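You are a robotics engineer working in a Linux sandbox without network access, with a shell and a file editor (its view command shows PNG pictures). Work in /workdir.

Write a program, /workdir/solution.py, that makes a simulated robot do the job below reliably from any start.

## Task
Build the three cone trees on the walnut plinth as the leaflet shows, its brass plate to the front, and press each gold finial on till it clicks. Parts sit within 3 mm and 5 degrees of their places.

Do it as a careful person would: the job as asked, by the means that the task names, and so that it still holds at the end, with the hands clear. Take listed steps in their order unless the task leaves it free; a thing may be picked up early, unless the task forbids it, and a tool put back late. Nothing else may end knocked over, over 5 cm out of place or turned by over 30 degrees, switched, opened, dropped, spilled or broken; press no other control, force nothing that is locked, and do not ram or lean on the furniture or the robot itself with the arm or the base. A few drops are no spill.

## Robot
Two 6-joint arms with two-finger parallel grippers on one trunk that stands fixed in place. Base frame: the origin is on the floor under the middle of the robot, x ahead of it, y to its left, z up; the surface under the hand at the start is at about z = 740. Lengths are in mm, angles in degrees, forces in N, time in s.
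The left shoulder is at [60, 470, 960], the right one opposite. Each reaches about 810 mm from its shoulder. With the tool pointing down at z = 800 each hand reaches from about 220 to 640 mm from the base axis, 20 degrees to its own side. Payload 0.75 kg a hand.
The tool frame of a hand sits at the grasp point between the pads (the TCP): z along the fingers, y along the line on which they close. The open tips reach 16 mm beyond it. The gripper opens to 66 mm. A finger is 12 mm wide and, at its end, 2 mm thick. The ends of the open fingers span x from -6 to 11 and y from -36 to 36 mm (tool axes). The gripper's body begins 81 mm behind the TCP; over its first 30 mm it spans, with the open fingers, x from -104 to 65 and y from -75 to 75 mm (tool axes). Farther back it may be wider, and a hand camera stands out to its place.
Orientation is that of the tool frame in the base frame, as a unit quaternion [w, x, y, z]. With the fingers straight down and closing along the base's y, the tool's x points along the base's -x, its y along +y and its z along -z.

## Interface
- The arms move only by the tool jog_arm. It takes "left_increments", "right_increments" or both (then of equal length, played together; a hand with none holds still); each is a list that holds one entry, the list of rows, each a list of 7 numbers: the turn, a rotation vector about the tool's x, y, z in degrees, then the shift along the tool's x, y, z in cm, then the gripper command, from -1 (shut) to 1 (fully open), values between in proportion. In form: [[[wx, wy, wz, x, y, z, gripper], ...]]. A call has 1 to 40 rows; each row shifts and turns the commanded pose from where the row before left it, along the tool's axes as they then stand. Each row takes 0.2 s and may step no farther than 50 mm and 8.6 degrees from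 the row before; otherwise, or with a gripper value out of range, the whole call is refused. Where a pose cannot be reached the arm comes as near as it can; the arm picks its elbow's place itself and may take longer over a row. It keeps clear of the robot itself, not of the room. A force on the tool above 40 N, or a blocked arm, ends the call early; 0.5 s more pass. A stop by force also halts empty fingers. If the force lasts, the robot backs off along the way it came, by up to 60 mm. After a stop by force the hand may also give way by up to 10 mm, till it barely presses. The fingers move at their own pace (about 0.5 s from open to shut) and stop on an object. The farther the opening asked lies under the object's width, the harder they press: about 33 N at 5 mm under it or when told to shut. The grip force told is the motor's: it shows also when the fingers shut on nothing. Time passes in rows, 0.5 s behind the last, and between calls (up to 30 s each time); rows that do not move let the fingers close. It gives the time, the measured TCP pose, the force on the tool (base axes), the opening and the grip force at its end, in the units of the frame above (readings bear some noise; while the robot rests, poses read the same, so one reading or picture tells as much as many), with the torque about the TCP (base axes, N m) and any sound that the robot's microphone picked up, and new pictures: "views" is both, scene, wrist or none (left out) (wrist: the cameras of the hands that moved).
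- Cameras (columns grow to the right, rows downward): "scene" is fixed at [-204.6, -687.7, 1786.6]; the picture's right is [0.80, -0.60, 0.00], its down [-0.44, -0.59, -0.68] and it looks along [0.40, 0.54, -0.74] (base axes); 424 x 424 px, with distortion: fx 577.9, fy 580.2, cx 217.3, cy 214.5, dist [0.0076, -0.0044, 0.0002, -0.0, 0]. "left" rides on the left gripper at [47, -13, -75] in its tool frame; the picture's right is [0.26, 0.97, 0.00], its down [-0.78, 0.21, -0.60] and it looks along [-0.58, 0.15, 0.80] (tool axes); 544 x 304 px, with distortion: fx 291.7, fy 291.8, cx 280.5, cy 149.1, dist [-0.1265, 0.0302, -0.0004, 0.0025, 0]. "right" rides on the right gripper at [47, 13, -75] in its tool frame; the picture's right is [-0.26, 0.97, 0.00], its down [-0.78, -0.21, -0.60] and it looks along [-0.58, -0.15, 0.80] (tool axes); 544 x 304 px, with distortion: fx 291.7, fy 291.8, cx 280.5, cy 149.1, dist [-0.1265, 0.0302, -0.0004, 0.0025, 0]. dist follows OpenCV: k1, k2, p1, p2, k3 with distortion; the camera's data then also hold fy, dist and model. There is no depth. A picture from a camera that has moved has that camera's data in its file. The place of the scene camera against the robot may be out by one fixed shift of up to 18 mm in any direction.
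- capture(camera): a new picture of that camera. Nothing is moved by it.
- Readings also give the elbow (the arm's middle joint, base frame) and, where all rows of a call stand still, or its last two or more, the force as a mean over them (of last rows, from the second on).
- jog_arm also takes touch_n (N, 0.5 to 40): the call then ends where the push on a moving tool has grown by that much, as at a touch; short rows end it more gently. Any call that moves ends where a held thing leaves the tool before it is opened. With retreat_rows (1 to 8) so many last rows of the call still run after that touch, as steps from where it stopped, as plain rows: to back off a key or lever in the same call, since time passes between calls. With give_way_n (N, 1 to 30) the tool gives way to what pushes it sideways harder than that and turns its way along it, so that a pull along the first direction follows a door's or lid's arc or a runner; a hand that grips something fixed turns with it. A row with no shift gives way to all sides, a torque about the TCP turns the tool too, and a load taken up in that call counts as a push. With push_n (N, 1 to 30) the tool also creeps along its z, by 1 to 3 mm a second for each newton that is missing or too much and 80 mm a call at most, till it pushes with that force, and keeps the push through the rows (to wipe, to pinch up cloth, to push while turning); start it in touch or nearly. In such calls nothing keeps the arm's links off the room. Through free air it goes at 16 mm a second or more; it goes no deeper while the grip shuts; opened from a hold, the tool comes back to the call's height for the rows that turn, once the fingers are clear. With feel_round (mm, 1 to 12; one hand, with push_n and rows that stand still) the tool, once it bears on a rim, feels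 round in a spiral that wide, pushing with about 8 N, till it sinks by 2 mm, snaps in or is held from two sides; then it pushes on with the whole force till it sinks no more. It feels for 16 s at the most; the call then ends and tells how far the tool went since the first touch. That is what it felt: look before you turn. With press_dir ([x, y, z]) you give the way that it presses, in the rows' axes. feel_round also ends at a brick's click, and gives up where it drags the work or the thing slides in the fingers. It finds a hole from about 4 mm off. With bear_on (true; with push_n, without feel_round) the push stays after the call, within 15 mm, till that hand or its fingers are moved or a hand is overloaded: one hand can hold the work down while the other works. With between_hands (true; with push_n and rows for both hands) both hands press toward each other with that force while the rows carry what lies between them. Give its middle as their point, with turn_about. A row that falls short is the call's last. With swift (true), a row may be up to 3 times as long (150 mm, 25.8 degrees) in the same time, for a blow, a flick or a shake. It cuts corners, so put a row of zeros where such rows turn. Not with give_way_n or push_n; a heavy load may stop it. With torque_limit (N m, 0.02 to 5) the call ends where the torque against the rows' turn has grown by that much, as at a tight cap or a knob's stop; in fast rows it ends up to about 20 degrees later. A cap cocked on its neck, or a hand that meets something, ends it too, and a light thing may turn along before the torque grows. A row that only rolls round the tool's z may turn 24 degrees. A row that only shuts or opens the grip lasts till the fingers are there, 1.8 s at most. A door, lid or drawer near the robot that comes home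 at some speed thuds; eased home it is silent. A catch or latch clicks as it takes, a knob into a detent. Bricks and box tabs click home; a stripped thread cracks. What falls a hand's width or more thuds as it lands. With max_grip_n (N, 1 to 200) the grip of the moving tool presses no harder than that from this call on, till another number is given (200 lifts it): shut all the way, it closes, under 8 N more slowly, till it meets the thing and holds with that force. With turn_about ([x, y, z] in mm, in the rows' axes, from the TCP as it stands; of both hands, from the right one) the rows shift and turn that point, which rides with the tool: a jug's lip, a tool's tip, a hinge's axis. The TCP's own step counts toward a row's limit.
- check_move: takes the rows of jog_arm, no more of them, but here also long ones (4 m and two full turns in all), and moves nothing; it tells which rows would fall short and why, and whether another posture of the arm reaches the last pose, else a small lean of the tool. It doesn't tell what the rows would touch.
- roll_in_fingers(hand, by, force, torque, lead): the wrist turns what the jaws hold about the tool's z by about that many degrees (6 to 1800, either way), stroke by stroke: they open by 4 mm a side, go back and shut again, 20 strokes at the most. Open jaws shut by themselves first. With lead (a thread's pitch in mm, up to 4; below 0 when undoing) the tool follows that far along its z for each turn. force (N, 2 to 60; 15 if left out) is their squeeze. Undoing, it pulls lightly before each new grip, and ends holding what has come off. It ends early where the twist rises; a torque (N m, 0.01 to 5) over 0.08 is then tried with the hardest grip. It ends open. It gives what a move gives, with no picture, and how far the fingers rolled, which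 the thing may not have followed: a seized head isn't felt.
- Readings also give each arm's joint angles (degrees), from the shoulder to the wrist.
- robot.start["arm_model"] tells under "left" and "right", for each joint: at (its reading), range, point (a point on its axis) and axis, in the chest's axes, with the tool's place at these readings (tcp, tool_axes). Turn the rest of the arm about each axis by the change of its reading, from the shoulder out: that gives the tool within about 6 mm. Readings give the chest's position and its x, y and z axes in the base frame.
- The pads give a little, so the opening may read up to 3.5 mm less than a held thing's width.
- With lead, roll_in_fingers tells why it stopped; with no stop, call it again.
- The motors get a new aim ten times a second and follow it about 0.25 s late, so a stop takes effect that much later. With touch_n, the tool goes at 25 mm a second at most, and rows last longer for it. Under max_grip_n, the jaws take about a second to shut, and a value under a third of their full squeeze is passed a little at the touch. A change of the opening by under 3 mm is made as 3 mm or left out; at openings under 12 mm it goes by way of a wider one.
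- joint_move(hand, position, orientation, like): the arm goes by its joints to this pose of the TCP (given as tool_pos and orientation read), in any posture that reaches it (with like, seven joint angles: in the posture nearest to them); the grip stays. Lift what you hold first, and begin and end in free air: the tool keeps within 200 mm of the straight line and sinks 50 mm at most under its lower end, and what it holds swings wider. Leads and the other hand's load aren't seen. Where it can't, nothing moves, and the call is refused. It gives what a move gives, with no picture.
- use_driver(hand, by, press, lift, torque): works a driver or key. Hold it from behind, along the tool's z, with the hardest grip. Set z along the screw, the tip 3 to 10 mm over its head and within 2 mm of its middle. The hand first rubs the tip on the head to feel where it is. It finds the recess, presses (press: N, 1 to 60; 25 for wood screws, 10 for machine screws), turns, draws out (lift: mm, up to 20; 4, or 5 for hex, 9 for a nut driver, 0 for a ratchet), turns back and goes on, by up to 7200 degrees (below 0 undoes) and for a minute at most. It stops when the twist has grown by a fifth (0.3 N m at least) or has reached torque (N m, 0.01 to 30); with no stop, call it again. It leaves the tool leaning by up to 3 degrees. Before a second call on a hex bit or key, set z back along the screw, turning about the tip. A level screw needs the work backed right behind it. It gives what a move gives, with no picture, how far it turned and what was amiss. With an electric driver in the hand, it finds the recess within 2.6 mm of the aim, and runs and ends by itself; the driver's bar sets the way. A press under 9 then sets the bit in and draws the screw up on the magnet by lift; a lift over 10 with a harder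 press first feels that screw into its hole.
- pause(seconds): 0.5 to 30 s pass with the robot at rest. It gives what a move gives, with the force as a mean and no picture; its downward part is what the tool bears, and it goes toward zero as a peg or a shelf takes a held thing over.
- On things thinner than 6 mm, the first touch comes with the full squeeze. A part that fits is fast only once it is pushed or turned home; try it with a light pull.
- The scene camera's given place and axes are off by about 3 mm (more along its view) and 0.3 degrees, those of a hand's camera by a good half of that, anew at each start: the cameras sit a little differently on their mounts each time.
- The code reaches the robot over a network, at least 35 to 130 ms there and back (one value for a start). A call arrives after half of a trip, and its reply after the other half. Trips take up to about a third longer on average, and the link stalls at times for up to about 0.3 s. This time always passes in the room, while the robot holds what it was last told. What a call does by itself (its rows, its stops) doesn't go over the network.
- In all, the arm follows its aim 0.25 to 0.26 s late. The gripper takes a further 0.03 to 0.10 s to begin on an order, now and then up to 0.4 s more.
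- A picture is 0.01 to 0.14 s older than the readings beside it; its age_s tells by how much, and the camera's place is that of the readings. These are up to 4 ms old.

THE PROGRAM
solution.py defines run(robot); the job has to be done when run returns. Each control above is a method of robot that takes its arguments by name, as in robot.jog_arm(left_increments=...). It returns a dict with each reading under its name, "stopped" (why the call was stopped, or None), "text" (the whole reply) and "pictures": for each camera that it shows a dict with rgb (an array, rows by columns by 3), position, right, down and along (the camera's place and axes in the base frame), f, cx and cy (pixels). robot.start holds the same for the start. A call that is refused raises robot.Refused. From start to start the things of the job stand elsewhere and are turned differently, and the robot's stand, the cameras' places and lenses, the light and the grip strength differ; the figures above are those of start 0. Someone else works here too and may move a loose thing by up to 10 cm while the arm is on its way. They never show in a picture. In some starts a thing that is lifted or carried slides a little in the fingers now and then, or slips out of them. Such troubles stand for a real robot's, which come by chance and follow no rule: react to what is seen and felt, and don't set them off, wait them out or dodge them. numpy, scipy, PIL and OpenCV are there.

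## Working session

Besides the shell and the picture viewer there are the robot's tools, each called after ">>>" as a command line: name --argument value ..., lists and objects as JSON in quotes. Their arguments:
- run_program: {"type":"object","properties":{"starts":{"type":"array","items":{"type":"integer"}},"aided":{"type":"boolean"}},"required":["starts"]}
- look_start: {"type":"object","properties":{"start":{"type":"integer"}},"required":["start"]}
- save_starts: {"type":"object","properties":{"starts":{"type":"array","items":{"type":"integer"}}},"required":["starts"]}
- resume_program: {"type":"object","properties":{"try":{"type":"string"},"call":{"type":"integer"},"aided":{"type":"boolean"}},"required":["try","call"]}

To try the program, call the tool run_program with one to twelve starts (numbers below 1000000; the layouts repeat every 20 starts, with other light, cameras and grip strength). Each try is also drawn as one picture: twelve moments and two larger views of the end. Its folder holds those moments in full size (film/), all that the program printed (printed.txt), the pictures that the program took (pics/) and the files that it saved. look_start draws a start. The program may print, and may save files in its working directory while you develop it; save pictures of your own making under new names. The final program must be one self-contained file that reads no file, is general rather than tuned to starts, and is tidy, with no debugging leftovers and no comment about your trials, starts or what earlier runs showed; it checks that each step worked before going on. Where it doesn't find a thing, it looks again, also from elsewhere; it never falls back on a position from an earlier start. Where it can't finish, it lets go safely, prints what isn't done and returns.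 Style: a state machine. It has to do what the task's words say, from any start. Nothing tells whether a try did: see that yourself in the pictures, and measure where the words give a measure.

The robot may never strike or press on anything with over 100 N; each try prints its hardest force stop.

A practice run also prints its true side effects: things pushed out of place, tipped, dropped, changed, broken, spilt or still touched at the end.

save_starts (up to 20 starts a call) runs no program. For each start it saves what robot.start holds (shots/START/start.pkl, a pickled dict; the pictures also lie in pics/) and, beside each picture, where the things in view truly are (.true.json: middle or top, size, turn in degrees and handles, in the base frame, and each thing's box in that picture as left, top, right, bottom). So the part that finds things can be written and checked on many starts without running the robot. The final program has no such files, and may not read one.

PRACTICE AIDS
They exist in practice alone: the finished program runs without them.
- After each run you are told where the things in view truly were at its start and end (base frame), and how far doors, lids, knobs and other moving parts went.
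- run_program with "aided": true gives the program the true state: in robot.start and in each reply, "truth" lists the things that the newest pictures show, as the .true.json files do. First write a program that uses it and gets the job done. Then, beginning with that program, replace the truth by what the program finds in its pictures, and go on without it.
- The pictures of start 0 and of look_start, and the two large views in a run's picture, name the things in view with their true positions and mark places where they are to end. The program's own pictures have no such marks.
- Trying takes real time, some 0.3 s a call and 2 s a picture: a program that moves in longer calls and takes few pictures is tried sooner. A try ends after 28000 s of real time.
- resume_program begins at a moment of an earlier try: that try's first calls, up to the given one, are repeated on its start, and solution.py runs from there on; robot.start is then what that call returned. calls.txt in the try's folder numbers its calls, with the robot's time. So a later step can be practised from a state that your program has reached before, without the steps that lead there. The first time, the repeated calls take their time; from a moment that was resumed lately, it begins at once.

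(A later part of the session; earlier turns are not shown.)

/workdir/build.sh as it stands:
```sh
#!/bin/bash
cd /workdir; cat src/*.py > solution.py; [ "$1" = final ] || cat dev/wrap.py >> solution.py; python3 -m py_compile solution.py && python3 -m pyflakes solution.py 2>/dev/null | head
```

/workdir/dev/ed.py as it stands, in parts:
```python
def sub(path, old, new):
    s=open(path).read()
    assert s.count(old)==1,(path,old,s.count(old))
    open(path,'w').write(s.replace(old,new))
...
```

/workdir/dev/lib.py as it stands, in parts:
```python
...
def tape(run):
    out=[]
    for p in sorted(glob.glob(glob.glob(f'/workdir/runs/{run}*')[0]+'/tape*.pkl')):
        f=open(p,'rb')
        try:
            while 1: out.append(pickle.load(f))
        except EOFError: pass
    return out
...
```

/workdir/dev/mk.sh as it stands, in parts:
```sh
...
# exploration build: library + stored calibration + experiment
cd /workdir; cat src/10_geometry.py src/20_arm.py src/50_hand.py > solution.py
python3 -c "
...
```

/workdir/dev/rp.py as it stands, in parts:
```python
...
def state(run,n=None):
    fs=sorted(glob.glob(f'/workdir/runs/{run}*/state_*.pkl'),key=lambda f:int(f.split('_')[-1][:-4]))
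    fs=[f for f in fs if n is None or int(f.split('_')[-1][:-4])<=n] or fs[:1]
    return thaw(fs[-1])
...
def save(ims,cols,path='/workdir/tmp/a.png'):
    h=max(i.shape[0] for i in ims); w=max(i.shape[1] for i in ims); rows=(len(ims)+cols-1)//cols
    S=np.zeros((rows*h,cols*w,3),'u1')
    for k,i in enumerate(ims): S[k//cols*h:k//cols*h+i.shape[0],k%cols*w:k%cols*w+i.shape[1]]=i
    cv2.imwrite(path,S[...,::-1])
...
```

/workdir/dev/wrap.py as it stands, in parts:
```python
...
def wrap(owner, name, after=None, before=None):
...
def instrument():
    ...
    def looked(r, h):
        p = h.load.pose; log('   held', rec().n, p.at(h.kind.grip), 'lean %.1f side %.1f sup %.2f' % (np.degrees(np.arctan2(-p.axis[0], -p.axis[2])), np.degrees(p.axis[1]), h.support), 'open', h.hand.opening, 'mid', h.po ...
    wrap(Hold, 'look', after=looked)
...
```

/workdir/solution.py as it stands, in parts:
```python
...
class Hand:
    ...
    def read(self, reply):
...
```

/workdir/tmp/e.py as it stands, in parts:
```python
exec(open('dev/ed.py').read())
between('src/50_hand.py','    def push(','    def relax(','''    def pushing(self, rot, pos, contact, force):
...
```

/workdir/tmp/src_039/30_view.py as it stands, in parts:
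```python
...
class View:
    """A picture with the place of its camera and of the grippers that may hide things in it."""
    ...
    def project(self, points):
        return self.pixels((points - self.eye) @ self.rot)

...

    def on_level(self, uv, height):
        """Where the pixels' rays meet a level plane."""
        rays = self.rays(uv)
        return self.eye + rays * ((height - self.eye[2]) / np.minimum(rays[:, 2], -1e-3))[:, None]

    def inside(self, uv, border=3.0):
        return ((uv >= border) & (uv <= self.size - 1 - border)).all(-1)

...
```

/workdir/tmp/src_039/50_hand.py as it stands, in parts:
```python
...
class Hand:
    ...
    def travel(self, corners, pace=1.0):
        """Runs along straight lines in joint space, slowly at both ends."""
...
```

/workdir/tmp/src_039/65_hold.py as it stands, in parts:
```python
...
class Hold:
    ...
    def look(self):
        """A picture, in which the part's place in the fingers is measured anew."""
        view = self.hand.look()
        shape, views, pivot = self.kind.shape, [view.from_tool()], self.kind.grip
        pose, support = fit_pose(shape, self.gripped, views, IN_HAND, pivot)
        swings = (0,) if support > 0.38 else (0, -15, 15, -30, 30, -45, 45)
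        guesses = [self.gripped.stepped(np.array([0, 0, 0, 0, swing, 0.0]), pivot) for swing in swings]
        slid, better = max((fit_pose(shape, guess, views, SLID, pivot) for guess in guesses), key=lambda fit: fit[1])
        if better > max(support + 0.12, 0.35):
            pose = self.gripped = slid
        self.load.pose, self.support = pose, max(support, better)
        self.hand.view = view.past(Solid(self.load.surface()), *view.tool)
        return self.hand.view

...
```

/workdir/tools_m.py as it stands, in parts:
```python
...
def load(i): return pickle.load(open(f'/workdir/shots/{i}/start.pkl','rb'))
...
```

```bash
cd /workdir; python3 - <<'E'
exec(open('dev/ed.py').read())
sub('src/65_hold.py','self.load.pose, self.support = pose, max(support, better)','self.load.pose = pose')
sub('dev/wrap.py',"'lean %.1f side %.1f sup %.2f' % (np.degrees(np.arctan2(-p.axis[0], -p.axis[2])), np.degrees(p.axis[1]), h.support)","'lean %.1f side %.1f' % (np.degrees(np.arctan2(-p.axis[0], -p.axis[2])), np.degrees(p.axis[1]))")
E
head -3 src/10_geometry.py; ./build.sh final; python3 - <<'E'
import ast,re,collections
src=open('/workdir/solution.py').read()
t=ast.parse(src)
names=collections.Counter(re.findall(r'[A-Za-z_][A-Za-z_0-9]*',src))
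defs=set()
for n in ast.walk(t):
    if isinstance(n,(ast.FunctionDef,ast.ClassDef)): defs.add(n.name)
    if isinstance(n,ast.Name) and isinstance(n.ctx,ast.Store): defs.add(n.id)
    if isinstance(n,ast.Attribute) and isinstance(n.ctx,ast.Store): defs.add(n.attr)
    if isinstance(n,ast.arg): defs.add(n.arg)
print([d for d in defs if names[d]<2])
print(max(map(len,src.split('\n'))), len(src.split('\n')))
E
grep -n "#" solution.py | grep -v "# ----" | cut -c1-170; grep -n "pace" solution.py; ls runs | grep -E "_start(104|116|76|56|44|4|16)$"
```

```text
import contextlib
import copy
import dataclasses
['on_level']
126 2266
101:# What a calibration holds: joint offsets, shift and tilt of the shoulder, turn and shift of
102:# the camera on its mount, and the sag of the wrist under the gripper's weight.
488:# The leaflet: its steps in order, each with the trees from the robot's right to its left.
990:        angles = angles[np.abs(angles % 90 - 45) < 41]  # The edges of board and table look like rods.
1077:# How far the joints give under the arm's weight when the upper arm, and when the forearm, is level.
1251:# How far the rod's tip stands out of a cone that is right down, and how high other parts may sit.
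1524:# A finial is pressed with the palm, whose slot takes its spike, while the fingers stand open round the tree.
1601:    # The arm is softest sideways, and the slot steadies the rod better if it doesn't run that way.
1638:# Offsets to try at a mouth: along the camera's line of sight, which it judges worst, and across it.
1744:# Poses of the right hand (azimuth, lean, x, y, z); the left hand's are their mirror images.
1752:# Parts with much play are centred while they still hang free, and slide the last bit by themselves.
1791:        self.relays = self.tours = 0  # Both count from the last change to a tree.
2040:            return self.survey  # The close fits may have shifted the plinth.
354:                around = heading(np.linspace(0, 360, int(7 * radius / spacing) + 3, endpoint=False))
407:        points = [corner + np.linspace(0.02, 0.98, n)[:, None] * side for corner, side, n in zip(corners, sides, counts)]
440:BALL_SHAPE = Shape([(11.3 * np.sin(a), BALL - BALL * np.cos(a)) for a in np.linspace(0, np.pi, 9)], smooth=range(9))
670:    steps = np.linspace(0.4, 1.6, 25)
1138:            track += list(np.linspace(track[-1], aim, int(size) + 2)[1:])
1224:        self.send(np.linspace(self.q + self.lead, self.q, count + 1)[1:])
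1226:    def travel(self, corners, pace=1.0):
1227:        """Runs along straight lines in joint space, slowly at both ends."""
1229:        fine = np.vstack([np.linspace(a, b, 60, endpoint=False) for a, b in zip(corners, corners[1:])] + [corners[-1]])
1234:        speed = pace * np.minimum(32, 10 + 0.4 * np.minimum(done, steps.sum() - done))
1236:        ticks = np.linspace(0, clock[-1], int(clock[-1]) + 2)[1:]
1436:class Space:
1450:        forearm = wrist[:, None] + np.linspace(0, 0.8, 7)[:, None] * (elbow - wrist)[:, None]
1470:        """Corners of a free way in joint space, or None."""
1499:                    t = np.linspace(0, 1, int(cost[a, b] / 12) + 2)[1:-1, None]
1571:    lifting = Space(kin, others, kind.width).along(rots[:, None], lifts, floor)[1]
1574:        q, gap = Space(kin, others, opening).along(rots[:, None], ways, floor)
1575:        own = Space(kin, [part], opening).along(rots[:, None], ways, floor)[1]
1587:    places = np.linspace(entry + HOVER * UP, seat.foot + 2 * UP, 5) - (rots @ load.pose.foot)[:, None]
1590:    cost = way_cost(*Space(kin, things, load.kind.opening).along(rots[:, None], ways, BOARD_TOP - 1), least)
1600:    q, gap = Space(kin, others, FULL_OPENING).along(rots[:, None], ways)
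1607:def vantages(space, eye, marks, near, ignoring, rng):
1612:    across = space.kin.pose(near)[0][:, 1]
1618:    q, gap = space.along(rots[keep, None], places[keep, None])
1623:    lines = marks + np.linspace(0.05, 0.8, 16)[:, None, None, None] * (eyes[:, None] - marks)
1624:    hidden = (gaps(lines, [thing for thing in space.things if thing not in ignoring]) < 1).any(0).mean(1)
1694:        for z in np.linspace(foot[2], height, max(int((height - foot[2]) / 10), 0) + 2)[1:]:
1831:    def space(self, hand):
1832:        return Space(hand.kin, self.obstacles(hand, parked=False), hand.opening, self.load_of(hand))
1841:            corners = self.space(hand).route(hand.q, q, margin)
1858:                options = [q for q in options if self.space(hand).room(q[None])[0] > 24]
1870:        for q in vantages(self.space(hand), hand.view.from_tool(), marks, near, ignoring + [self.scene.plinth], self.rng):
2213:        close = self.space(hand).room(hand.q[None])[0] < 12
2223:        _, gap = self.space(hand).along(rot, pos + np.linspace(0.25, 1, 4)[:, None] * shifts[:, None])
2252:        height = self.space(hand).measure(hand.q[None])[1][0] - TABLE_TOP
023_start44
024_start56
025_start44
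025_start56
026_start76
028_start104
028_start116
029_start116
030_start116
038_start104
038_start76
```

```bash
cd /workdir; python3 - <<'E'
exec(open('dev/ed.py').read())
sub('src/30_view.py','''    def on_level(self, uv, height):
        """Where the pixels' rays meet a level plane."""
        rays = self.rays(uv)
        return self.eye + rays * ((height - self.eye[2]) / np.minimum(rays[:, 2], -1e-3))[:, None]

''','')
sub('src/50_hand.py','def travel(self, corners, pace=1.0):','def travel(self, corners):')
sub('src/50_hand.py','speed = pace * np.minimum','speed = np.minimum')
sub('src/10_geometry.py','import contextlib\n','''"""Builds three cone trees on a plinth, in the leaflet's order, and presses their finials home.

The hands' cameras first survey the table; the holes that show in those pictures calibrate both arms.
Each part is then measured, picked up, threaded onto its tree and inspected. Job, at the end of this
file, is the state machine. Lengths are in mm, angles in degrees, forces in N.
"""

import contextlib
''')
E
./build.sh final; grep -n "travel(" solution.py; ls runs/038_start104/pics | head -30; ls runs/038_start104 runs/038_start76 runs/028_start116 | head -40
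```

```text
1228:    def travel(self, corners):
1845:                return hand.travel(corners)
000_left.json
000_left.png
000_right.json
000_right.png
000_scene.json
000_scene.png
005_left.json
005_left.png
007_left.json
007_left.png
010_left.json
010_left.png
012_left.json
012_left.png
015_left.json
015_left.png
017_left.json
017_left.png
019_left.json
019_left.png
022_left.json
022_left.png
024_left.json
024_left.png
027_left.json
027_left.png
029_left.json
029_left.png
033_right.json
033_right.png
runs/028_start116:
calls.txt
film.png
fits.pkl
log.txt
printed.txt
solution.py
state_121.pkl
state_155.pkl
state_203.pkl
state_266.pkl
state_326.pkl
state_391.pkl
state_449.pkl
state_48.pkl
state_497.pkl
state_540.pkl
state_574.pkl
state_615.pkl
state_648.pkl
state_680.pkl
state_712.pkl
state_740.pkl
state_753.pkl
state_780.pkl
state_795.pkl
state_825.pkl
state_83.pkl
state_843.pkl
tape0000.pkl
tape0329.pkl
tape0754.pkl

runs/038_start104:
calls.txt
film
film.png
fits.pkl
log.txt
pics
```

```bash
cd /workdir; cat dev/rp.py | head -40; cat > dev/t70.py <<'E'
exec(open('/workdir/dev/rp.py').read())
from PIL import Image
rows=[]
for run in ('028_start104','028_start116'):
    T=tape(run); S=state(run)['scene']
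    P=S.holes[1]+[-48,0,-14]; c=[]
    for n,x in enumerate(T[1:],1):
        if x[0]!='capture': continue
        pic=list(x[2]['pictures'].values())[0]; v=View(pic)
        uv=v.project(P)
        if v.inside(uv,25):
            d=v.eye-P; s=-d[0]/np.linalg.norm(d)**2
            c.append((s,n,v,uv))
    c.sort(key=lambda a:-a[0]); ims=[]
    for s,n,v,uv in c[:3]:
        ims.append(v.rgb); print(run,n,v.eye,uv)
    rows.append(np.hstack(ims))
Image.fromarray(np.vstack(rows)).save('tmp/plate4_16.png')
E
python3 dev/t70.py
```

```text
exec(open('/workdir/dev/lib.py').read())
import io
def thaw(path):
    class U(pickle.Unpickler):
        def persistent_load(s, p):
            return {'robot': lambda: None, 'kind': lambda: LEAFLET[p[1]][p[2]], 'cls': lambda: globals()[p[1]], 'none': lambda: None}[p[0]]()
    return U(open(path,'rb')).load()
def state(run,n=None):
    fs=sorted(glob.glob(f'/workdir/runs/{run}*/state_*.pkl'),key=lambda f:int(f.split('_')[-1][:-4]))
    fs=[f for f in fs if n is None or int(f.split('_')[-1][:-4])<=n] or fs[:1]
    return thaw(fs[-1])
def hview(T,S,n):
    name,a,r=T[n]; h=a['camera']; kin=S['hands'][h=='right'].kin
    return HandView(r['pictures'][h],kin,next(x[2][h+'_opening'] for x in T[n:0:-1] if h+'_opening' in x[2]))
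def kind_of(name): return next(k for st in LEAFLET for k in st if k.name.startswith(name))
def overlay(V,shape,pose,half=None,out=460,edges=True):
    pts=visible_edges(V,shape,pose,5)[0] if edges else []
    return crop(V,pose.at(shape.height/2),half or max(shape.radius,shape.height/2)*1.3,pts,out)
def save(ims,cols,path='/workdir/tmp/a.png'):
    h=max(i.shape[0] for i in ims); w=max(i.shape[1] for i in ims); rows=(len(ims)+cols-1)//cols
    S=np.zeros((rows*h,cols*w,3),'u1')
    for k,i in enumerate(ims): S[k//cols*h:k//cols*h+i.shape[0],k%cols*w:k%cols*w+i.shape[1]]=i
    cv2.imwrite(path,S[...,::-1])
_T={}
def tape_of(run):
    if run not in _T:
        if len(_T)>1: _T.pop(next(iter(_T)))
        _T[run]=tape(run)
    return _T[run]
def fits(run):
    f=open(glob.glob(f'/workdir/runs/{run}*/fits.pkl')[0],'rb'); out=[]
    try:
        while 1: out.append(dict(pickle.load(f),run=run))
    except EOFError: pass
    return out
def fviews(F):
    T=tape_of(F['run']); out=[]
    for n,rot,eye,screens,tool in F['views']:
        name,a,r=T[n]; V=View(r['pictures'][a['camera']]); V.rot,V.eye,V.tool=rot,eye,tool
        V.screens=[(a,b,[Solid(x) for x in c]) for a,b,c in screens]; out.append(V)
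028_start104 179 [245.5   3.3 872.6] [86.64 31.68]
028_start104 172 [241.8 -26.3 888. ] [136.91  49.98]
028_start104 51 [318.   89.4 858.4] [352.28  40.34]
028_start116 10 [ 182.7  128.3 1122.2] [210.51 111.65]
028_start116 33 [ 183.1 -127.9 1122.6] [411.69 118.05]
028_start116 12 [ 246.5  175.  1145.7] [244.43  61.16]
```

View /workdir/tmp/plate4_16.png

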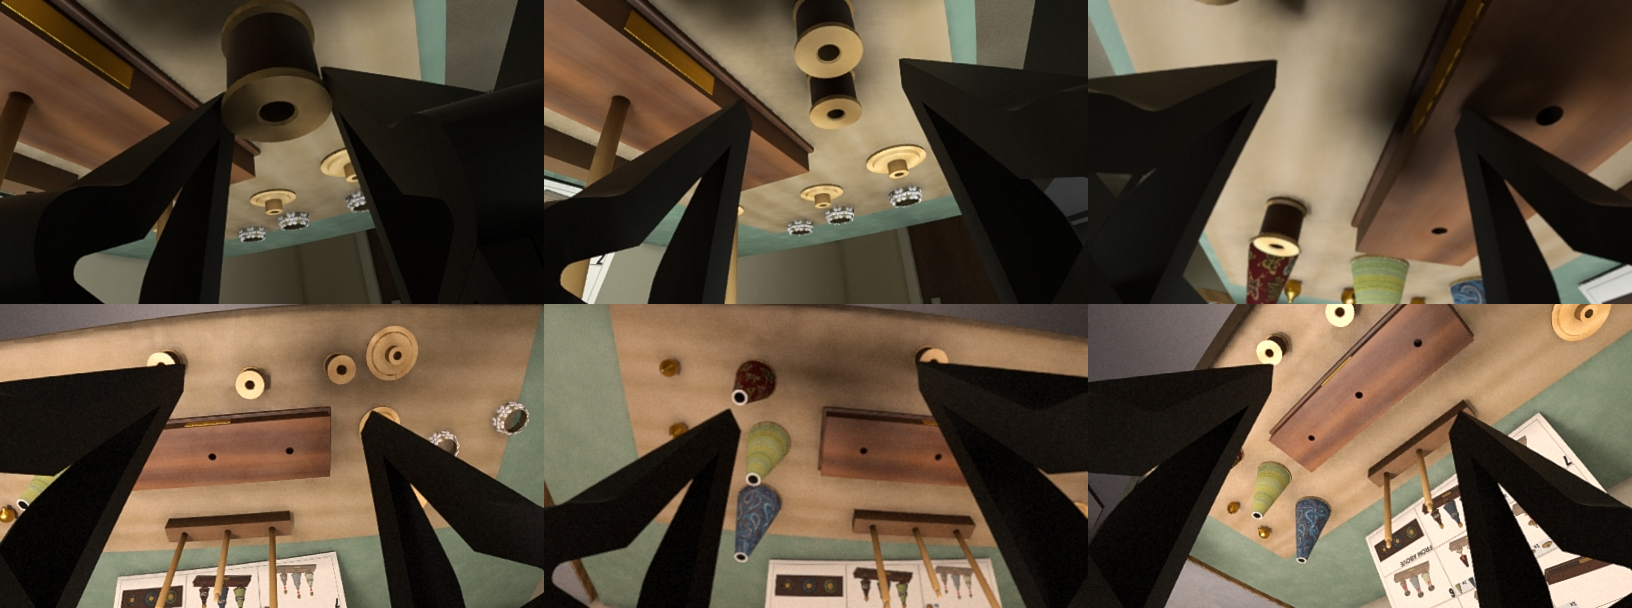

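>>> run_program --starts '[200,202,204,206,208,210,212,214,216,218]'

```text
start 200: the program ran to its end; ended at 1347 s after 959 calls; force stops 0; side effects: none; picture: runs/040_start200/film.png
truly, at the start (base frame, mm): medium rod middle [490.0, -80.0, 832.0], turned -90.0 degrees; wooden spool middle [259.0, 13.0, 763.0], turned -100.0 degrees; medium disc middle [240.0, 235.0, 756.0], turned -90.0 degrees; striped tree cone middle [347.0, -242.0, 796.0], turned -167.0 degrees; daisy collar middle [484.0, 386.0, 756.0], turned -136.0 degrees; long rod middle [490.0, 60.0, 842.0], turned -90.0 degrees; wooden spool middle [538.0, 3.0, 763.0], turned 129.0 degrees; large disc middle [481.0, 213.0, 756.0], turned -5.0 degrees; paisley tree cone middle [474.0, -256.0, 806.0], turned -156.0 degrees; daisy collar middle [271.0, 354.0, 756.0], turned -15.0 degrees; short rod middle [490.0, -10.0, 822.0], turned -90.0 degrees; wooden spool middle [246.0, -101.0, 763.0], turned 162.0 degrees; small disc middle [392.0, 371.0, 756.0], turned 144.0 degrees; brocade tree cone middle [240.0, -265.0, 786.0], turned 50.0 degrees; daisy collar middle [288.0, 438.0, 756.0], turned -47.0 degrees; gold finial middle [436.0, -368.0, 757.0], turned 123.0 degrees
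truly, at the end (base frame, mm): wooden spool middle [355.0, -116.0, 791.0], turned -111.0 degrees; medium disc middle [355.0, 94.0, 818.0], turned 44.0 degrees; striped tree cone middle [355.0, 94.0, 861.0], turned -63.0 degrees; daisy collar middle [356.0, -11.0, 883.0], turned 138.0 degrees; wooden spool middle [355.0, 94.0, 791.0], turned 140.0 degrees; large disc middle [355.0, -10.0, 818.0], turned -83.0 degrees; paisley tree cone middle [356.0, -11.0, 871.0], turned -109.0 degrees; daisy collar middle [355.0, 94.0, 863.0], turned -105.0 degrees; small disc middle [355.0, -116.0, 818.0], turned 39.0 degrees; brocade tree cone middle [354.0, -115.0, 851.0], turned 92.0 degrees; daisy collar middle [354.0, -115.0, 843.0], turned 145.0 degrees; gold finial middle [355.0, 94.0, 928.0], turned 86.0 degrees; gold finial middle [355.0, -115.0, 908.0], turned 6.0 degrees; gold finial middle [355.0, -11.0, 948.0], turned 50.0 degrees

start 202: the program ran to its end; ended at 1589 s after 1193 calls; force stops 0; side effects: none; picture: runs/040_start202/film.png
truly, at the start (base frame, mm): medium rod middle [540.0, -130.0, 832.0], turned -90.0 degrees; wooden spool middle [295.0, 52.0, 763.0], turned 178.0 degrees; medium disc middle [290.0, 185.0, 756.0], turned -90.0 degrees; striped tree cone middle [405.0, -315.0, 796.0], turned -90.0 degrees; daisy collar middle [511.0, 363.0, 756.0], turned -3.0 degrees; long rod middle [540.0, 10.0, 842.0], turned -90.0 degrees; wooden spool middle [302.0, -169.0, 763.0], turned -150.0 degrees; large disc middle [538.0, 167.0, 756.0], turned -122.0 degrees; paisley tree cone middle [525.0, -315.0, 806.0], turned -20.0 degrees; daisy collar middle [417.0, 343.0, 756.0], turned 151.0 degrees; short rod middle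 [540.0, -60.0, 822.0], turned -90.0 degrees; wooden spool middle [312.0, -35.0, 763.0], turned 20.0 degrees; small disc middle [571.0, 276.0, 756.0], turned -112.0 degrees; brocade tree cone middle [290.0, -315.0, 786.0], turned 50.0 degrees; daisy collar middle [330.0, 322.0, 756.0], turned 78.0 degrees; gold finial middle [476.0, -414.0, 757.0], turned 108.0 degrees
truly, at the end (base frame, mm): wooden spool middle [404.0, -165.0, 791.0], turned 107.0 degrees; medium disc middle [402.0, 46.0, 818.0], turned -159.0 degrees; striped tree cone middle [402.0, 45.0, 861.0], turned -132.0 degrees; daisy collar middle [404.0, -58.0, 883.0], turned -125.0 degrees; wooden spool middle [403.0, 46.0, 791.0], turned -102.0 degrees; large disc middle [404.0, -59.0, 818.0], turned -144.0 degrees; paisley tree cone middle [404.0, -58.0, 871.0], turned -2.0 degrees; daisy collar middle [402.0, 45.0, 862.0], turned 112.0 degrees; small disc middle [404.0, -165.0, 818.0], turned 161.0 degrees; brocade tree cone middle [404.0, -164.0, 851.0], turned 13.0 degrees; daisy collar middle [404.0, -164.0, 843.0], turned 5.0 degrees; gold finial middle [404.0, -59.0, 948.0], turned -126.0 degrees; gold finial middle [404.0, -165.0, 908.0], turned -108.0 degrees; gold finial middle [403.0, 46.0, 928.0], turned 162.0 degrees
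trouble: the large disc did not go on

start 204: the program ran to its end; ended at 1494 s after 1080 calls; force stops 1, the hardest at 40 N; side effects: none; picture: runs/040_start204/film.png
truly, at the start (base frame, mm): medium rod middle [540.0, -30.0, 832.0], turned -90.0 degrees; wooden spool middle [298.0, 120.0, 763.0], turned -2.0 degrees; medium disc middle [290.0, 285.0, 756.0], turned -90.0 degrees; striped tree cone middle [405.0, -215.0, 796.0], turned -90.0 degrees; daisy collar middle [513.0, 451.0, 756.0], turned 31.0 degrees; long rod middle [540.0, 110.0, 842.0], turned -90.0 degrees; wooden spool middle [280.0, 70.0, 763.0], turned -90.0 degrees; large disc middle [567.0, 291.0, 756.0], turned 47.0 degrees; paisley tree cone middle [543.0, -242.0, 806.0], turned 84.0 degrees; daisy collar middle [422.0, 427.0, 756.0], turned 89.0 degrees; wooden spool middle [301.0, -122.0, 763.0], turned -45.0 degrees; small disc middle [406.0, 326.0, 756.0], turned -5.0 degrees; brocade tree cone middle [290.0, -215.0, 786.0], turned 50.0 degrees; daisy collar middle [305.0, 410.0, 756.0], turned -90.0 degrees; gold finial middle [495.0, -330.0, 761.0], turned -90.0 degrees; gold finial middle [392.0, -332.0, 757.0], turned -27.0 degrees
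truly, at the end (base frame, mm): medium disc middle [405.0, 144.0, 818.0], turned -43.0 degrees; striped tree cone middle [405.0, 145.0, 861.0], turned -155.0 degrees; daisy collar middle [404.0, 39.0, 883.0], turned -2.0 degrees; wooden spool middle [404.0, -66.0, 791.0], turned -96.0 degrees; large disc middle [404.0, 40.0, 818.0], turned 119.0 degrees; paisley tree cone middle [404.0, 39.0, 871.0], turned 90.0 degrees; daisy collar middle [405.0, 145.0, 863.0], turned 79.0 degrees; wooden spool middle [405.0, 144.0, 791.0], turned -69.0 degrees; small disc middle [404.0, -66.0, 818.0], turned 17.0 degrees; brocade tree cone middle [403.0, -66.0, 851.0], turned 7.0 degrees; daisy collar middle [403.0, -66.0, 843.0], turned -34.0 degrees; gold finial middle [404.0, 40.0, 948.0], turned -83.0 degrees; gold finial middle [405.0, 145.0, 928.0], turned 142.0 degrees; gold finial middle [404.0, -66.0, 908.0], turned -125.0 degrees
trouble: the spool is no longer where it was
trouble: the right arm stopped early: stopped in row 5 (right hand): the force on the tool passed its limit at 40 N (the readings are from after the stop); the commanded pose is now the measured one

start 206: the program ran to its end; ended at 1351 s after 995 calls; force stops 0; side effects: none; picture: runs/040_start206/film.png
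truly, at the start (base frame, mm): medium rod middle [540.0, -80.0, 832.0], turned -90.0 degrees; wooden spool middle [280.0, 90.0, 763.0], turned -90.0 degrees; medium disc middle [290.0, 235.0, 756.0], turned -90.0 degrees; striped tree cone middle [405.0, -265.0, 796.0], turned -90.0 degrees; daisy collar middle [473.0, 381.0, 756.0], turned 92.0 degrees; long rod middle [540.0, 60.0, 842.0], turned -90.0 degrees; wooden spool middle [523.0, -137.0, 763.0], turned -9.0 degrees; large disc middle [555.0, 226.0, 756.0], turned -167.0 degrees; paisley tree cone middle [525.0, -265.0, 806.0], turned -20.0 degrees; daisy collar middle [393.0, 419.0, 756.0], turned 45.0 degrees; short rod middle [540.0, -10.0, 822.0], turned -90.0 degrees; wooden spool middle [505.0, -56.0, 763.0], turned 89.0 degrees; small disc middle [443.0, 215.0, 756.0], turned -99.0 degrees; brocade tree cone middle [290.0, -265.0, 786.0], turned 50.0 degrees; daisy collar middle [305.0, 360.0, 756.0], turned -90.0 degrees; gold finial middle [495.0, -380.0, 761.0], turned -90.0 degrees
truly, at the end (base frame, mm): wooden spool middle [406.0, -11.0, 791.0], turned -109.0 degrees; medium disc middle [406.0, 94.0, 818.0], turned -150.0 degrees; striped tree cone middle [406.0, 94.0, 861.0], turned -137.0 degrees; daisy collar middle [406.0, -12.0, 883.0], turned 15.0 degrees; wooden spool middle [405.0, 94.0, 791.0], turned -45.0 degrees; large disc middle [405.0, -11.0, 818.0], turned 158.0 degrees; paisley tree cone middle [406.0, -12.0, 871.0], turned -19.0 degrees; daisy collar middle [406.0, 94.0, 863.0], turned 16.0 degrees; wooden spool middle [405.0, -116.0, 791.0], turned 154.0 degrees; small disc middle [405.0, -117.0, 818.0], turned -9.0 degrees; brocade tree cone middle [405.0, -117.0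, 851.0], turned 9.0 degrees; daisy collar middle [405.0, -117.0, 843.0], turned 152.0 degrees; gold finial middle [405.0, -11.0, 948.0], turned -85.0 degrees; gold finial middle [405.0, 94.0, 928.0], turned 153.0 degrees; gold finial middle [405.0, -117.0, 908.0], turned -121.0 degrees
trouble: the fingers missed the medium disc

start 208: the program ran to its end; ended at 2645 s after 1750 calls; force stops 1, the hardest at 161 N; side effects: none; picture: runs/040_start208/film.png
truly, at the start (base frame, mm): medium rod middle [490.0, -80.0, 832.0], turned -90.0 degrees; wooden spool middle [448.0, 13.0, 763.0], turned 95.0 degrees; medium disc middle [240.0, 235.0, 756.0], turned -90.0 degrees; striped tree cone middle [359.0, -245.0, 796.0], turned 129.0 degrees; daisy collar middle [459.0, 401.0, 756.0], turned -84.0 degrees; long rod middle [490.0, 60.0, 842.0], turned -90.0 degrees; wooden spool middle [508.0, -146.0, 763.0], turned 153.0 degrees; large disc middle [519.0, 250.0, 756.0], turned -40.0 degrees; paisley tree cone middle [475.0, -265.0, 806.0], turned -20.0 degrees; daisy collar middle [311.0, 324.0, 756.0], turned -155.0 degrees; short rod middle [490.0, -10.0, 822.0], turned -90.0 degrees; wooden spool middle [230.0, -50.0, 763.0], turned -90.0 degrees; small disc middle [356.0, 209.0, 756.0], turned -107.0 degrees; brocade tree cone middle [259.0, -252.0, 786.0], turned -175.0 degrees; daisy collar middle [359.0, 446.0, 755.0], turned -39.0 degrees; gold finial middle [445.0, -380.0, 761.0], turned -90.0 degrees
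truly, at the end (base frame, mm): wooden spool middle [355.0, -13.0, 791.0], turned 101.0 degrees; medium disc middle [355.0, 93.0, 818.0], turned -29.0 degrees; striped tree cone middle [354.0, 94.0, 861.0], turned 69.0 degrees; daisy collar middle [365.0, -19.0, 890.0], turned 91.0 degrees; wooden spool middle [376.0, -124.0, 791.0], turned -174.0 degrees; large disc middle [356.0, -14.0, 818.0], turned -137.0 degrees; paisley tree cone middle [357.0, -14.0, 871.0], turned -159.0 degrees; daisy collar middle [354.0, 94.0, 863.0], turned -130.0 degrees; short rod middle [589.0, -82.0, 745.0], turned 5.0 degrees; wooden spool middle [355.0, 93.0, 791.0], turned 159.0 degrees; small disc middle [497.0, -139.0, 756.0], turned 106.0 degrees; brocade tree cone middle [524.0, 37.0, 764.0], turned 155.0 degrees; daisy collar middle [443.0, -165.0, 768.0], turned -113.0 degrees; gold finial middle [356.0, -14.0, 949.0], turned 78.0 degrees; gold finial middle [355.0, 93.0, 928.0], turned 163.0 degrees
trouble: the spool is no longer where it was
trouble: the right arm stopped early: stopped in row 4 (right hand): the force on the tool passed its limit at 161 N (the readings are from after the stop); the commanded pose is now the measured one
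trouble: the tree was not seen
trouble: the tree was not seen
trouble: the tree was not seen
trouble: the tree was not seen
trouble: the tree was not seen
trouble: the tree was not seen
trouble: the tree was not seen
trouble: the tree was not seen
trouble: the tree was not seen
trouble: the tree was not seen
trouble: the tree was not seen
trouble: the tree was not seen
trouble: the tree was not seen
trouble: the tree was not seen
trouble: the tree was not seen
not done: the right tree lacks finial

start 210: the program ran to its end; ended at 2859 s after 1833 calls; force stops 0; side effects: none; picture: runs/040_start210/film.png
truly, at the start (base frame, mm): medium rod middle [540.0, -30.0, 832.0], turned -90.0 degrees; wooden spool middle [497.0, 22.0, 763.0], turned 2.0 degrees; medium disc middle [290.0, 285.0, 756.0], turned -90.0 degrees; striped tree cone middle [405.0, -215.0, 796.0], turned -90.0 degrees; daisy collar middle [520.0, 377.0, 756.0], turned 20.0 degrees; long rod middle [540.0, 110.0, 842.0], turned -90.0 degrees; wooden spool middle [301.0, 165.0, 763.0], turned 30.0 degrees; large disc middle [499.0, 282.0, 756.0], turned -167.0 degrees; paisley tree cone middle [525.0, -215.0, 806.0], turned -20.0 degrees; daisy collar middle [431.0, 434.0, 756.0], turned 26.0 degrees; short rod middle [540.0, 40.0, 822.0], turned -90.0 degrees; wooden spool middle [569.0, -113.0, 763.0], turned -141.0 degrees; small disc middle [391.0, 330.0, 756.0], turned -173.0 degrees; brocade tree cone middle [290.0, -215.0, 786.0], turned 50.0 degrees; daisy collar middle [305.0, 410.0, 756.0], turned -90.0 degrees; gold finial middle [495.0, -330.0, 761.0], turned -90.0 degrees
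truly, at the end (base frame, mm): wooden spool middle [402.0, 143.0, 791.0], turned -10.0 degrees; medium disc middle [402.0, 143.0, 818.0], turned -37.0 degrees; striped tree cone middle [403.0, 143.0, 861.0], turned -155.0 degrees; daisy collar middle [402.0, -67.0, 843.0], turned 14.0 degrees; wooden spool middle [402.0, 37.0, 791.0], turned -11.0 degrees; large disc middle [402.0, 37.0, 818.0], turned -158.0 degrees; paisley tree cone middle [403.0, 37.0, 871.0], turned -68.0 degrees; daisy collar middle [403.0, 143.0, 863.0], turned 100.0 degrees; brocade tree cone middle [402.0, -67.0, 851.0], turned 10.0 degrees; daisy collar middle [403.0, 37.0, 883.0], turned -4.0 degrees; gold finial middle [408.0, 39.0, 955.0], turned -94.0 degrees; gold finial middle [402.0, -68.0, 908.0], turned -103.0 degrees
trouble: the small disc is no longer where it was
trouble: the tree was not seen
trouble: the tree was not seen
trouble: the tree was not seen
trouble: the tree was not seen
trouble: the tree was not seen
trouble: the tree was not seen
trouble: the tree was not seen
trouble: the tree was not seen
trouble: the tree was not seen
trouble: the tree was not seen
trouble: the tree was not seen
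trouble: the tree was not seen
trouble: the tree was not seen
trouble: the tree was not seen
trouble: the tree was not seen
trouble: the tree was not seen
not done: the middle tree's finial has not clicked

start 212: the program ran to its end; ended at 2934 s after 1934 calls; force stops 0; side effects: none; picture: runs/040_start212/film.png
truly, at the start (base frame, mm): wooden spool middle [230.0, 90.0, 763.0], turned -90.0 degrees; medium disc middle [270.0, 209.0, 756.0], turned 106.0 degrees; striped tree cone middle [355.0, -265.0, 796.0], turned -90.0 degrees; daisy collar middle [472.0, 365.0, 756.0], turned -176.0 degrees; long rod middle [490.0, 60.0, 842.0], turned -90.0 degrees; wooden spool middle [446.0, -37.0, 763.0], turned 155.0 degrees; large disc middle [508.0, 269.0, 756.0], turned -21.0 degrees; paisley tree cone middle [475.0, -265.0, 806.0], turned -20.0 degrees; daisy collar middle [368.0, 428.0, 756.0], turned -28.0 degrees; short rod middle [490.0, -10.0, 822.0], turned -90.0 degrees; wooden spool middle [274.0, -41.0, 763.0], turned 87.0 degrees; small disc middle [378.0, 206.0, 756.0], turned -101.0 degrees; brocade tree cone middle [240.0, -265.0, 786.0], turned 50.0 degrees; daisy collar middle [267.0, 398.0, 756.0], turned -171.0 degrees; gold finial middle [432.0, -371.0, 757.0], turned -52.0 degrees; gold finial middle [355.0, -380.0, 761.0], turned -90.0 degrees
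truly, at the end (base frame, mm): medium disc middle [349.0, 93.0, 818.0], turned 156.0 degrees; striped tree cone middle [349.0, 94.0, 861.0], turned 23.0 degrees; daisy collar middle [348.0, -11.0, 883.0], turned 38.0 degrees; large disc middle [349.0, -12.0, 818.0], turned -104.0 degrees; paisley tree cone middle [348.0, -11.0, 871.0], turned -18.0 degrees; daisy collar middle [349.0, 94.0, 863.0], turned -165.0 degrees; wooden spool middle [348.0, -118.0, 791.0], turned -152.0 degrees; small disc middle [348.0, -118.0, 818.0], turned -179.0 degrees; brocade tree cone middle [348.0, -118.0, 851.0], turned 109.0 degrees; daisy collar middle [348.0, -118.0, 843.0], turned 33.0 degrees; gold finial middle [349.0, 93.0, 928.0], turned 106.0 degrees; gold finial middle [348.0, -118.0, 908.0], turned 29.0 degrees; gold finial middle [348.0, -12.0, 948.0], turned 55.0 degrees
trouble: the finial is no longer where it was
trouble: the finial is no longer where it was
trouble: the finial is no longer where it was
trouble: the finial is no longer where it was
trouble: the finial is no longer where it was
trouble: the finial is no longer where it was
trouble: the finial is no longer where it was
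trouble: the finial is no longer where it was
trouble: the finial is no longer where it was
trouble: the fingers missed the finial
trouble: the finial is no longer where it was
trouble: the finial is no longer where it was

start 214: the program ran to its end; ended at 1687 s after 1173 calls; force stops 1, the hardest at 184 N; side effects: none; picture: runs/040_start214/film.png
truly, at the start (base frame, mm): medium rod middle [490.0, -80.0, 832.0], turned -90.0 degrees; wooden spool middle [230.0, 90.0, 763.0], turned -90.0 degrees; medium disc middle [240.0, 235.0, 756.0], turned -90.0 degrees; striped tree cone middle [355.0, -265.0, 796.0], turned -90.0 degrees; daisy collar middle [499.0, 374.0, 756.0], turned 83.0 degrees; long rod middle [490.0, 60.0, 842.0], turned -90.0 degrees; wooden spool middle [440.0, -43.0, 763.0], turned 93.0 degrees; large disc middle [521.0, 257.0, 756.0], turned -129.0 degrees; paisley tree cone middle [463.0, -256.0, 806.0], turned 1.0 degrees; daisy collar middle [362.0, 423.0, 756.0], turned 155.0 degrees; short rod middle [490.0, -10.0, 822.0], turned -90.0 degrees; wooden spool middle [260.0, 161.0, 763.0], turned -28.0 degrees; small disc middle [359.0, 219.0, 756.0], turned 95.0 degrees; brocade tree cone middle [240.0, -265.0, 786.0], turned 50.0 degrees; daisy collar middle [267.0, 401.0, 756.0], turned 120.0 degrees; gold finial middle [445.0, -380.0, 761.0], turned -90.0 degrees
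truly, at the end (base frame, mm): wooden spool middle [355.0, -11.0, 791.0], turned 87.0 degrees; medium disc middle [355.0, 94.0, 818.0], turned 44.0 degrees; striped tree cone middle [356.0, 94.0, 861.0], turned -147.0 degrees; daisy collar middle [253.0, 29.0, 756.0], turned 88.0 degrees; wooden spool middle [355.0, -116.0, 791.0], turned -27.0 degrees; large disc middle [356.0, -12.0, 818.0], turned -9.0 degrees; paisley tree cone middle [355.0, -12.0, 871.0], turned -125.0 degrees; daisy collar middle [356.0, 94.0, 863.0], turned 17.0 degrees; wooden spool middle [355.0, 94.0, 791.0], turned -80.0 degrees; small disc middle [355.0, -116.0, 818.0], turned 34.0 degrees; brocade tree cone middle [355.0, -115.0, 851.0], turned 5.0 degrees; daisy collar middle [355.0, -115.0, 843.0], turned -22.0 degrees; gold finial middle [356.0, -11.0, 948.0], turned 92.0 degrees; gold finial middle [356.0, -116.0, 908.0], turned -128.0 degrees; gold finial middle [355.0, 94.0, 928.0], turned -153.0 degrees
trouble: the right arm stopped early: stopped in row 5 (right hand): the force on the tool passed its limit at 184 N (the readings are from after the stop); the commanded pose is now the measured one

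start 216: the program ran to its end; ended at 1370 s after 969 calls; force stops 0; side effects: none; picture: runs/040_start216/film.png
truly, at the start (base frame, mm): medium rod middle [490.0, -30.0, 832.0], turned -90.0 degrees; wooden spool middle [251.0, 212.0, 763.0], turned -29.0 degrees; medium disc middle [240.0, 285.0, 756.0], turned -90.0 degrees; striped tree cone middle [367.0, -199.0, 796.0], turned 44.0 degrees; daisy collar middle [493.0, 486.0, 756.0], turned 18.0 degrees; long rod middle [490.0, 110.0, 842.0], turned -90.0 degrees; wooden spool middle [261.0, 102.0, 763.0], turned -19.0 degrees; large disc middle [472.0, 330.0, 756.0], turned 98.0 degrees; paisley tree cone middle [475.0, -215.0, 806.0], turned -20.0 degrees; daisy collar middle [378.0, 373.0, 756.0], turned -47.0 degrees; short rod middle [490.0, 40.0, 822.0], turned -90.0 degrees; wooden spool middle [230.0, 0.0, 763.0], turned -90.0 degrees; small disc middle [340.0, 275.0, 756.0], turned 29.0 degrees; brocade tree cone middle [277.0, -216.0, 786.0], turned 2.0 degrees; daisy collar middle [339.0, 477.0, 756.0], turned 13.0 degrees; gold finial middle [440.0, -347.0, 757.0], turned -104.0 degrees
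truly, at the end (base frame, mm): wooden spool middle [354.0, 144.0, 791.0], turned 1.0 degrees; medium disc middle [354.0, 144.0, 818.0], turned -37.0 degrees; striped tree cone middle [354.0, 145.0, 861.0], turned -16.0 degrees; daisy collar middle [355.0, -66.0, 843.0], turned -19.0 degrees; large disc middle [355.0, 40.0, 818.0], turned 179.0 degrees; paisley tree cone middle [354.0, 38.0, 871.0], turned -26.0 degrees; daisy collar middle [354.0, 145.0, 863.0], turned -30.0 degrees; wooden spool middle [355.0, -66.0, 791.0], turned -18.0 degrees; small disc middle [356.0, -65.0, 818.0], turned 51.0 degrees; brocade tree cone middle [355.0, -66.0, 851.0], turned -40.0 degrees; daisy collar middle [354.0, 38.0, 883.0], turned 25.0 degrees; gold finial middle [354.0, 145.0, 928.0], turned 112.0 degrees; gold finial middle [355.0, -65.0, 908.0], turned -120.0 degrees; gold finial middle [354.0, 39.0, 948.0], turned -163.0 degrees

start 218: the program ran to its end; ended at 1333 s after 971 calls; force stops 0; side effects: none; picture: runs/040_start218/film.png
truly, at the start (base frame, mm): medium rod middle [540.0, -180.0, 832.0], turned -90.0 degrees; wooden spool middle [298.0, -12.0, 763.0], turned -123.0 degrees; medium disc middle [290.0, 135.0, 756.0], turned -90.0 degrees; striped tree cone middle [390.0, -354.0, 796.0], turned 175.0 degrees; daisy collar middle [512.0, 317.0, 756.0], turned 101.0 degrees; long rod middle [540.0, -40.0, 842.0], turned -90.0 degrees; wooden spool middle [306.0, -213.0, 763.0], turned -20.0 degrees; large disc middle [535.0, 174.0, 756.0], turned -83.0 degrees; paisley tree cone middle [538.0, -356.0, 806.0], turned -34.0 degrees; daisy collar middle [422.0, 292.0, 756.0], turned -70.0 degrees; short rod middle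 [540.0, -110.0, 822.0], turned -90.0 degrees; wooden spool middle [280.0, -150.0, 763.0], turned -90.0 degrees; small disc middle [379.0, 178.0, 756.0], turned 127.0 degrees; brocade tree cone middle [290.0, -365.0, 786.0], turned 50.0 degrees; daisy collar middle [328.0, 283.0, 756.0], turned 131.0 degrees; gold finial middle [495.0, -480.0, 761.0], turned -90.0 degrees
truly, at the end (base frame, mm): wooden spool middle [405.0, -214.0, 791.0], turned -155.0 degrees; medium disc middle [403.0, -4.0, 818.0], turned -121.0 degrees; striped tree cone middle [403.0, -4.0, 861.0], turned -114.0 degrees; daisy collar middle [403.0, -110.0, 883.0], turned -25.0 degrees; large disc middle [404.0, -110.0, 818.0], turned -6.0 degrees; paisley tree cone middle [403.0, -110.0, 871.0], turned 13.0 degrees; daisy collar middle [403.0, -4.0, 863.0], turned -47.0 degrees; wooden spool middle [404.0, -110.0, 791.0], turned -8.0 degrees; small disc middle [404.0, -215.0, 818.0], turned 49.0 degrees; brocade tree cone middle [403.0, -215.0, 851.0], turned 98.0 degrees; daisy collar middle [403.0, -215.0, 843.0], turned 109.0 degrees; gold finial middle [404.0, -5.0, 928.0], turned -5.0 degrees; gold finial middle [404.0, -215.0, 908.0], turned -12.0 degrees; gold finial middle [404.0, -110.0, 948.0], turned -154.0 degrees
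```

```bash
cd /workdir; cp -r src tmp/src_040
ls runs/040_start208; for s in 208 214 204; do echo == $s; grep -n -i "stopped\|heard\|thud\|snap" runs/040_start$s/calls.txt | cut -c1-250 | head; done; head -5 runs/040_start208/calls.txt | cut -c1-300
```

```text
calls.txt
film
film.png
pics
printed.txt
solution.py
== 208
== 214
== 204
1 3.6 s jog_arm
2 7.0 s jog_arm
3 8.7 s jog_arm
4 8.8 s capture
5 11.3 s jog_arm
```

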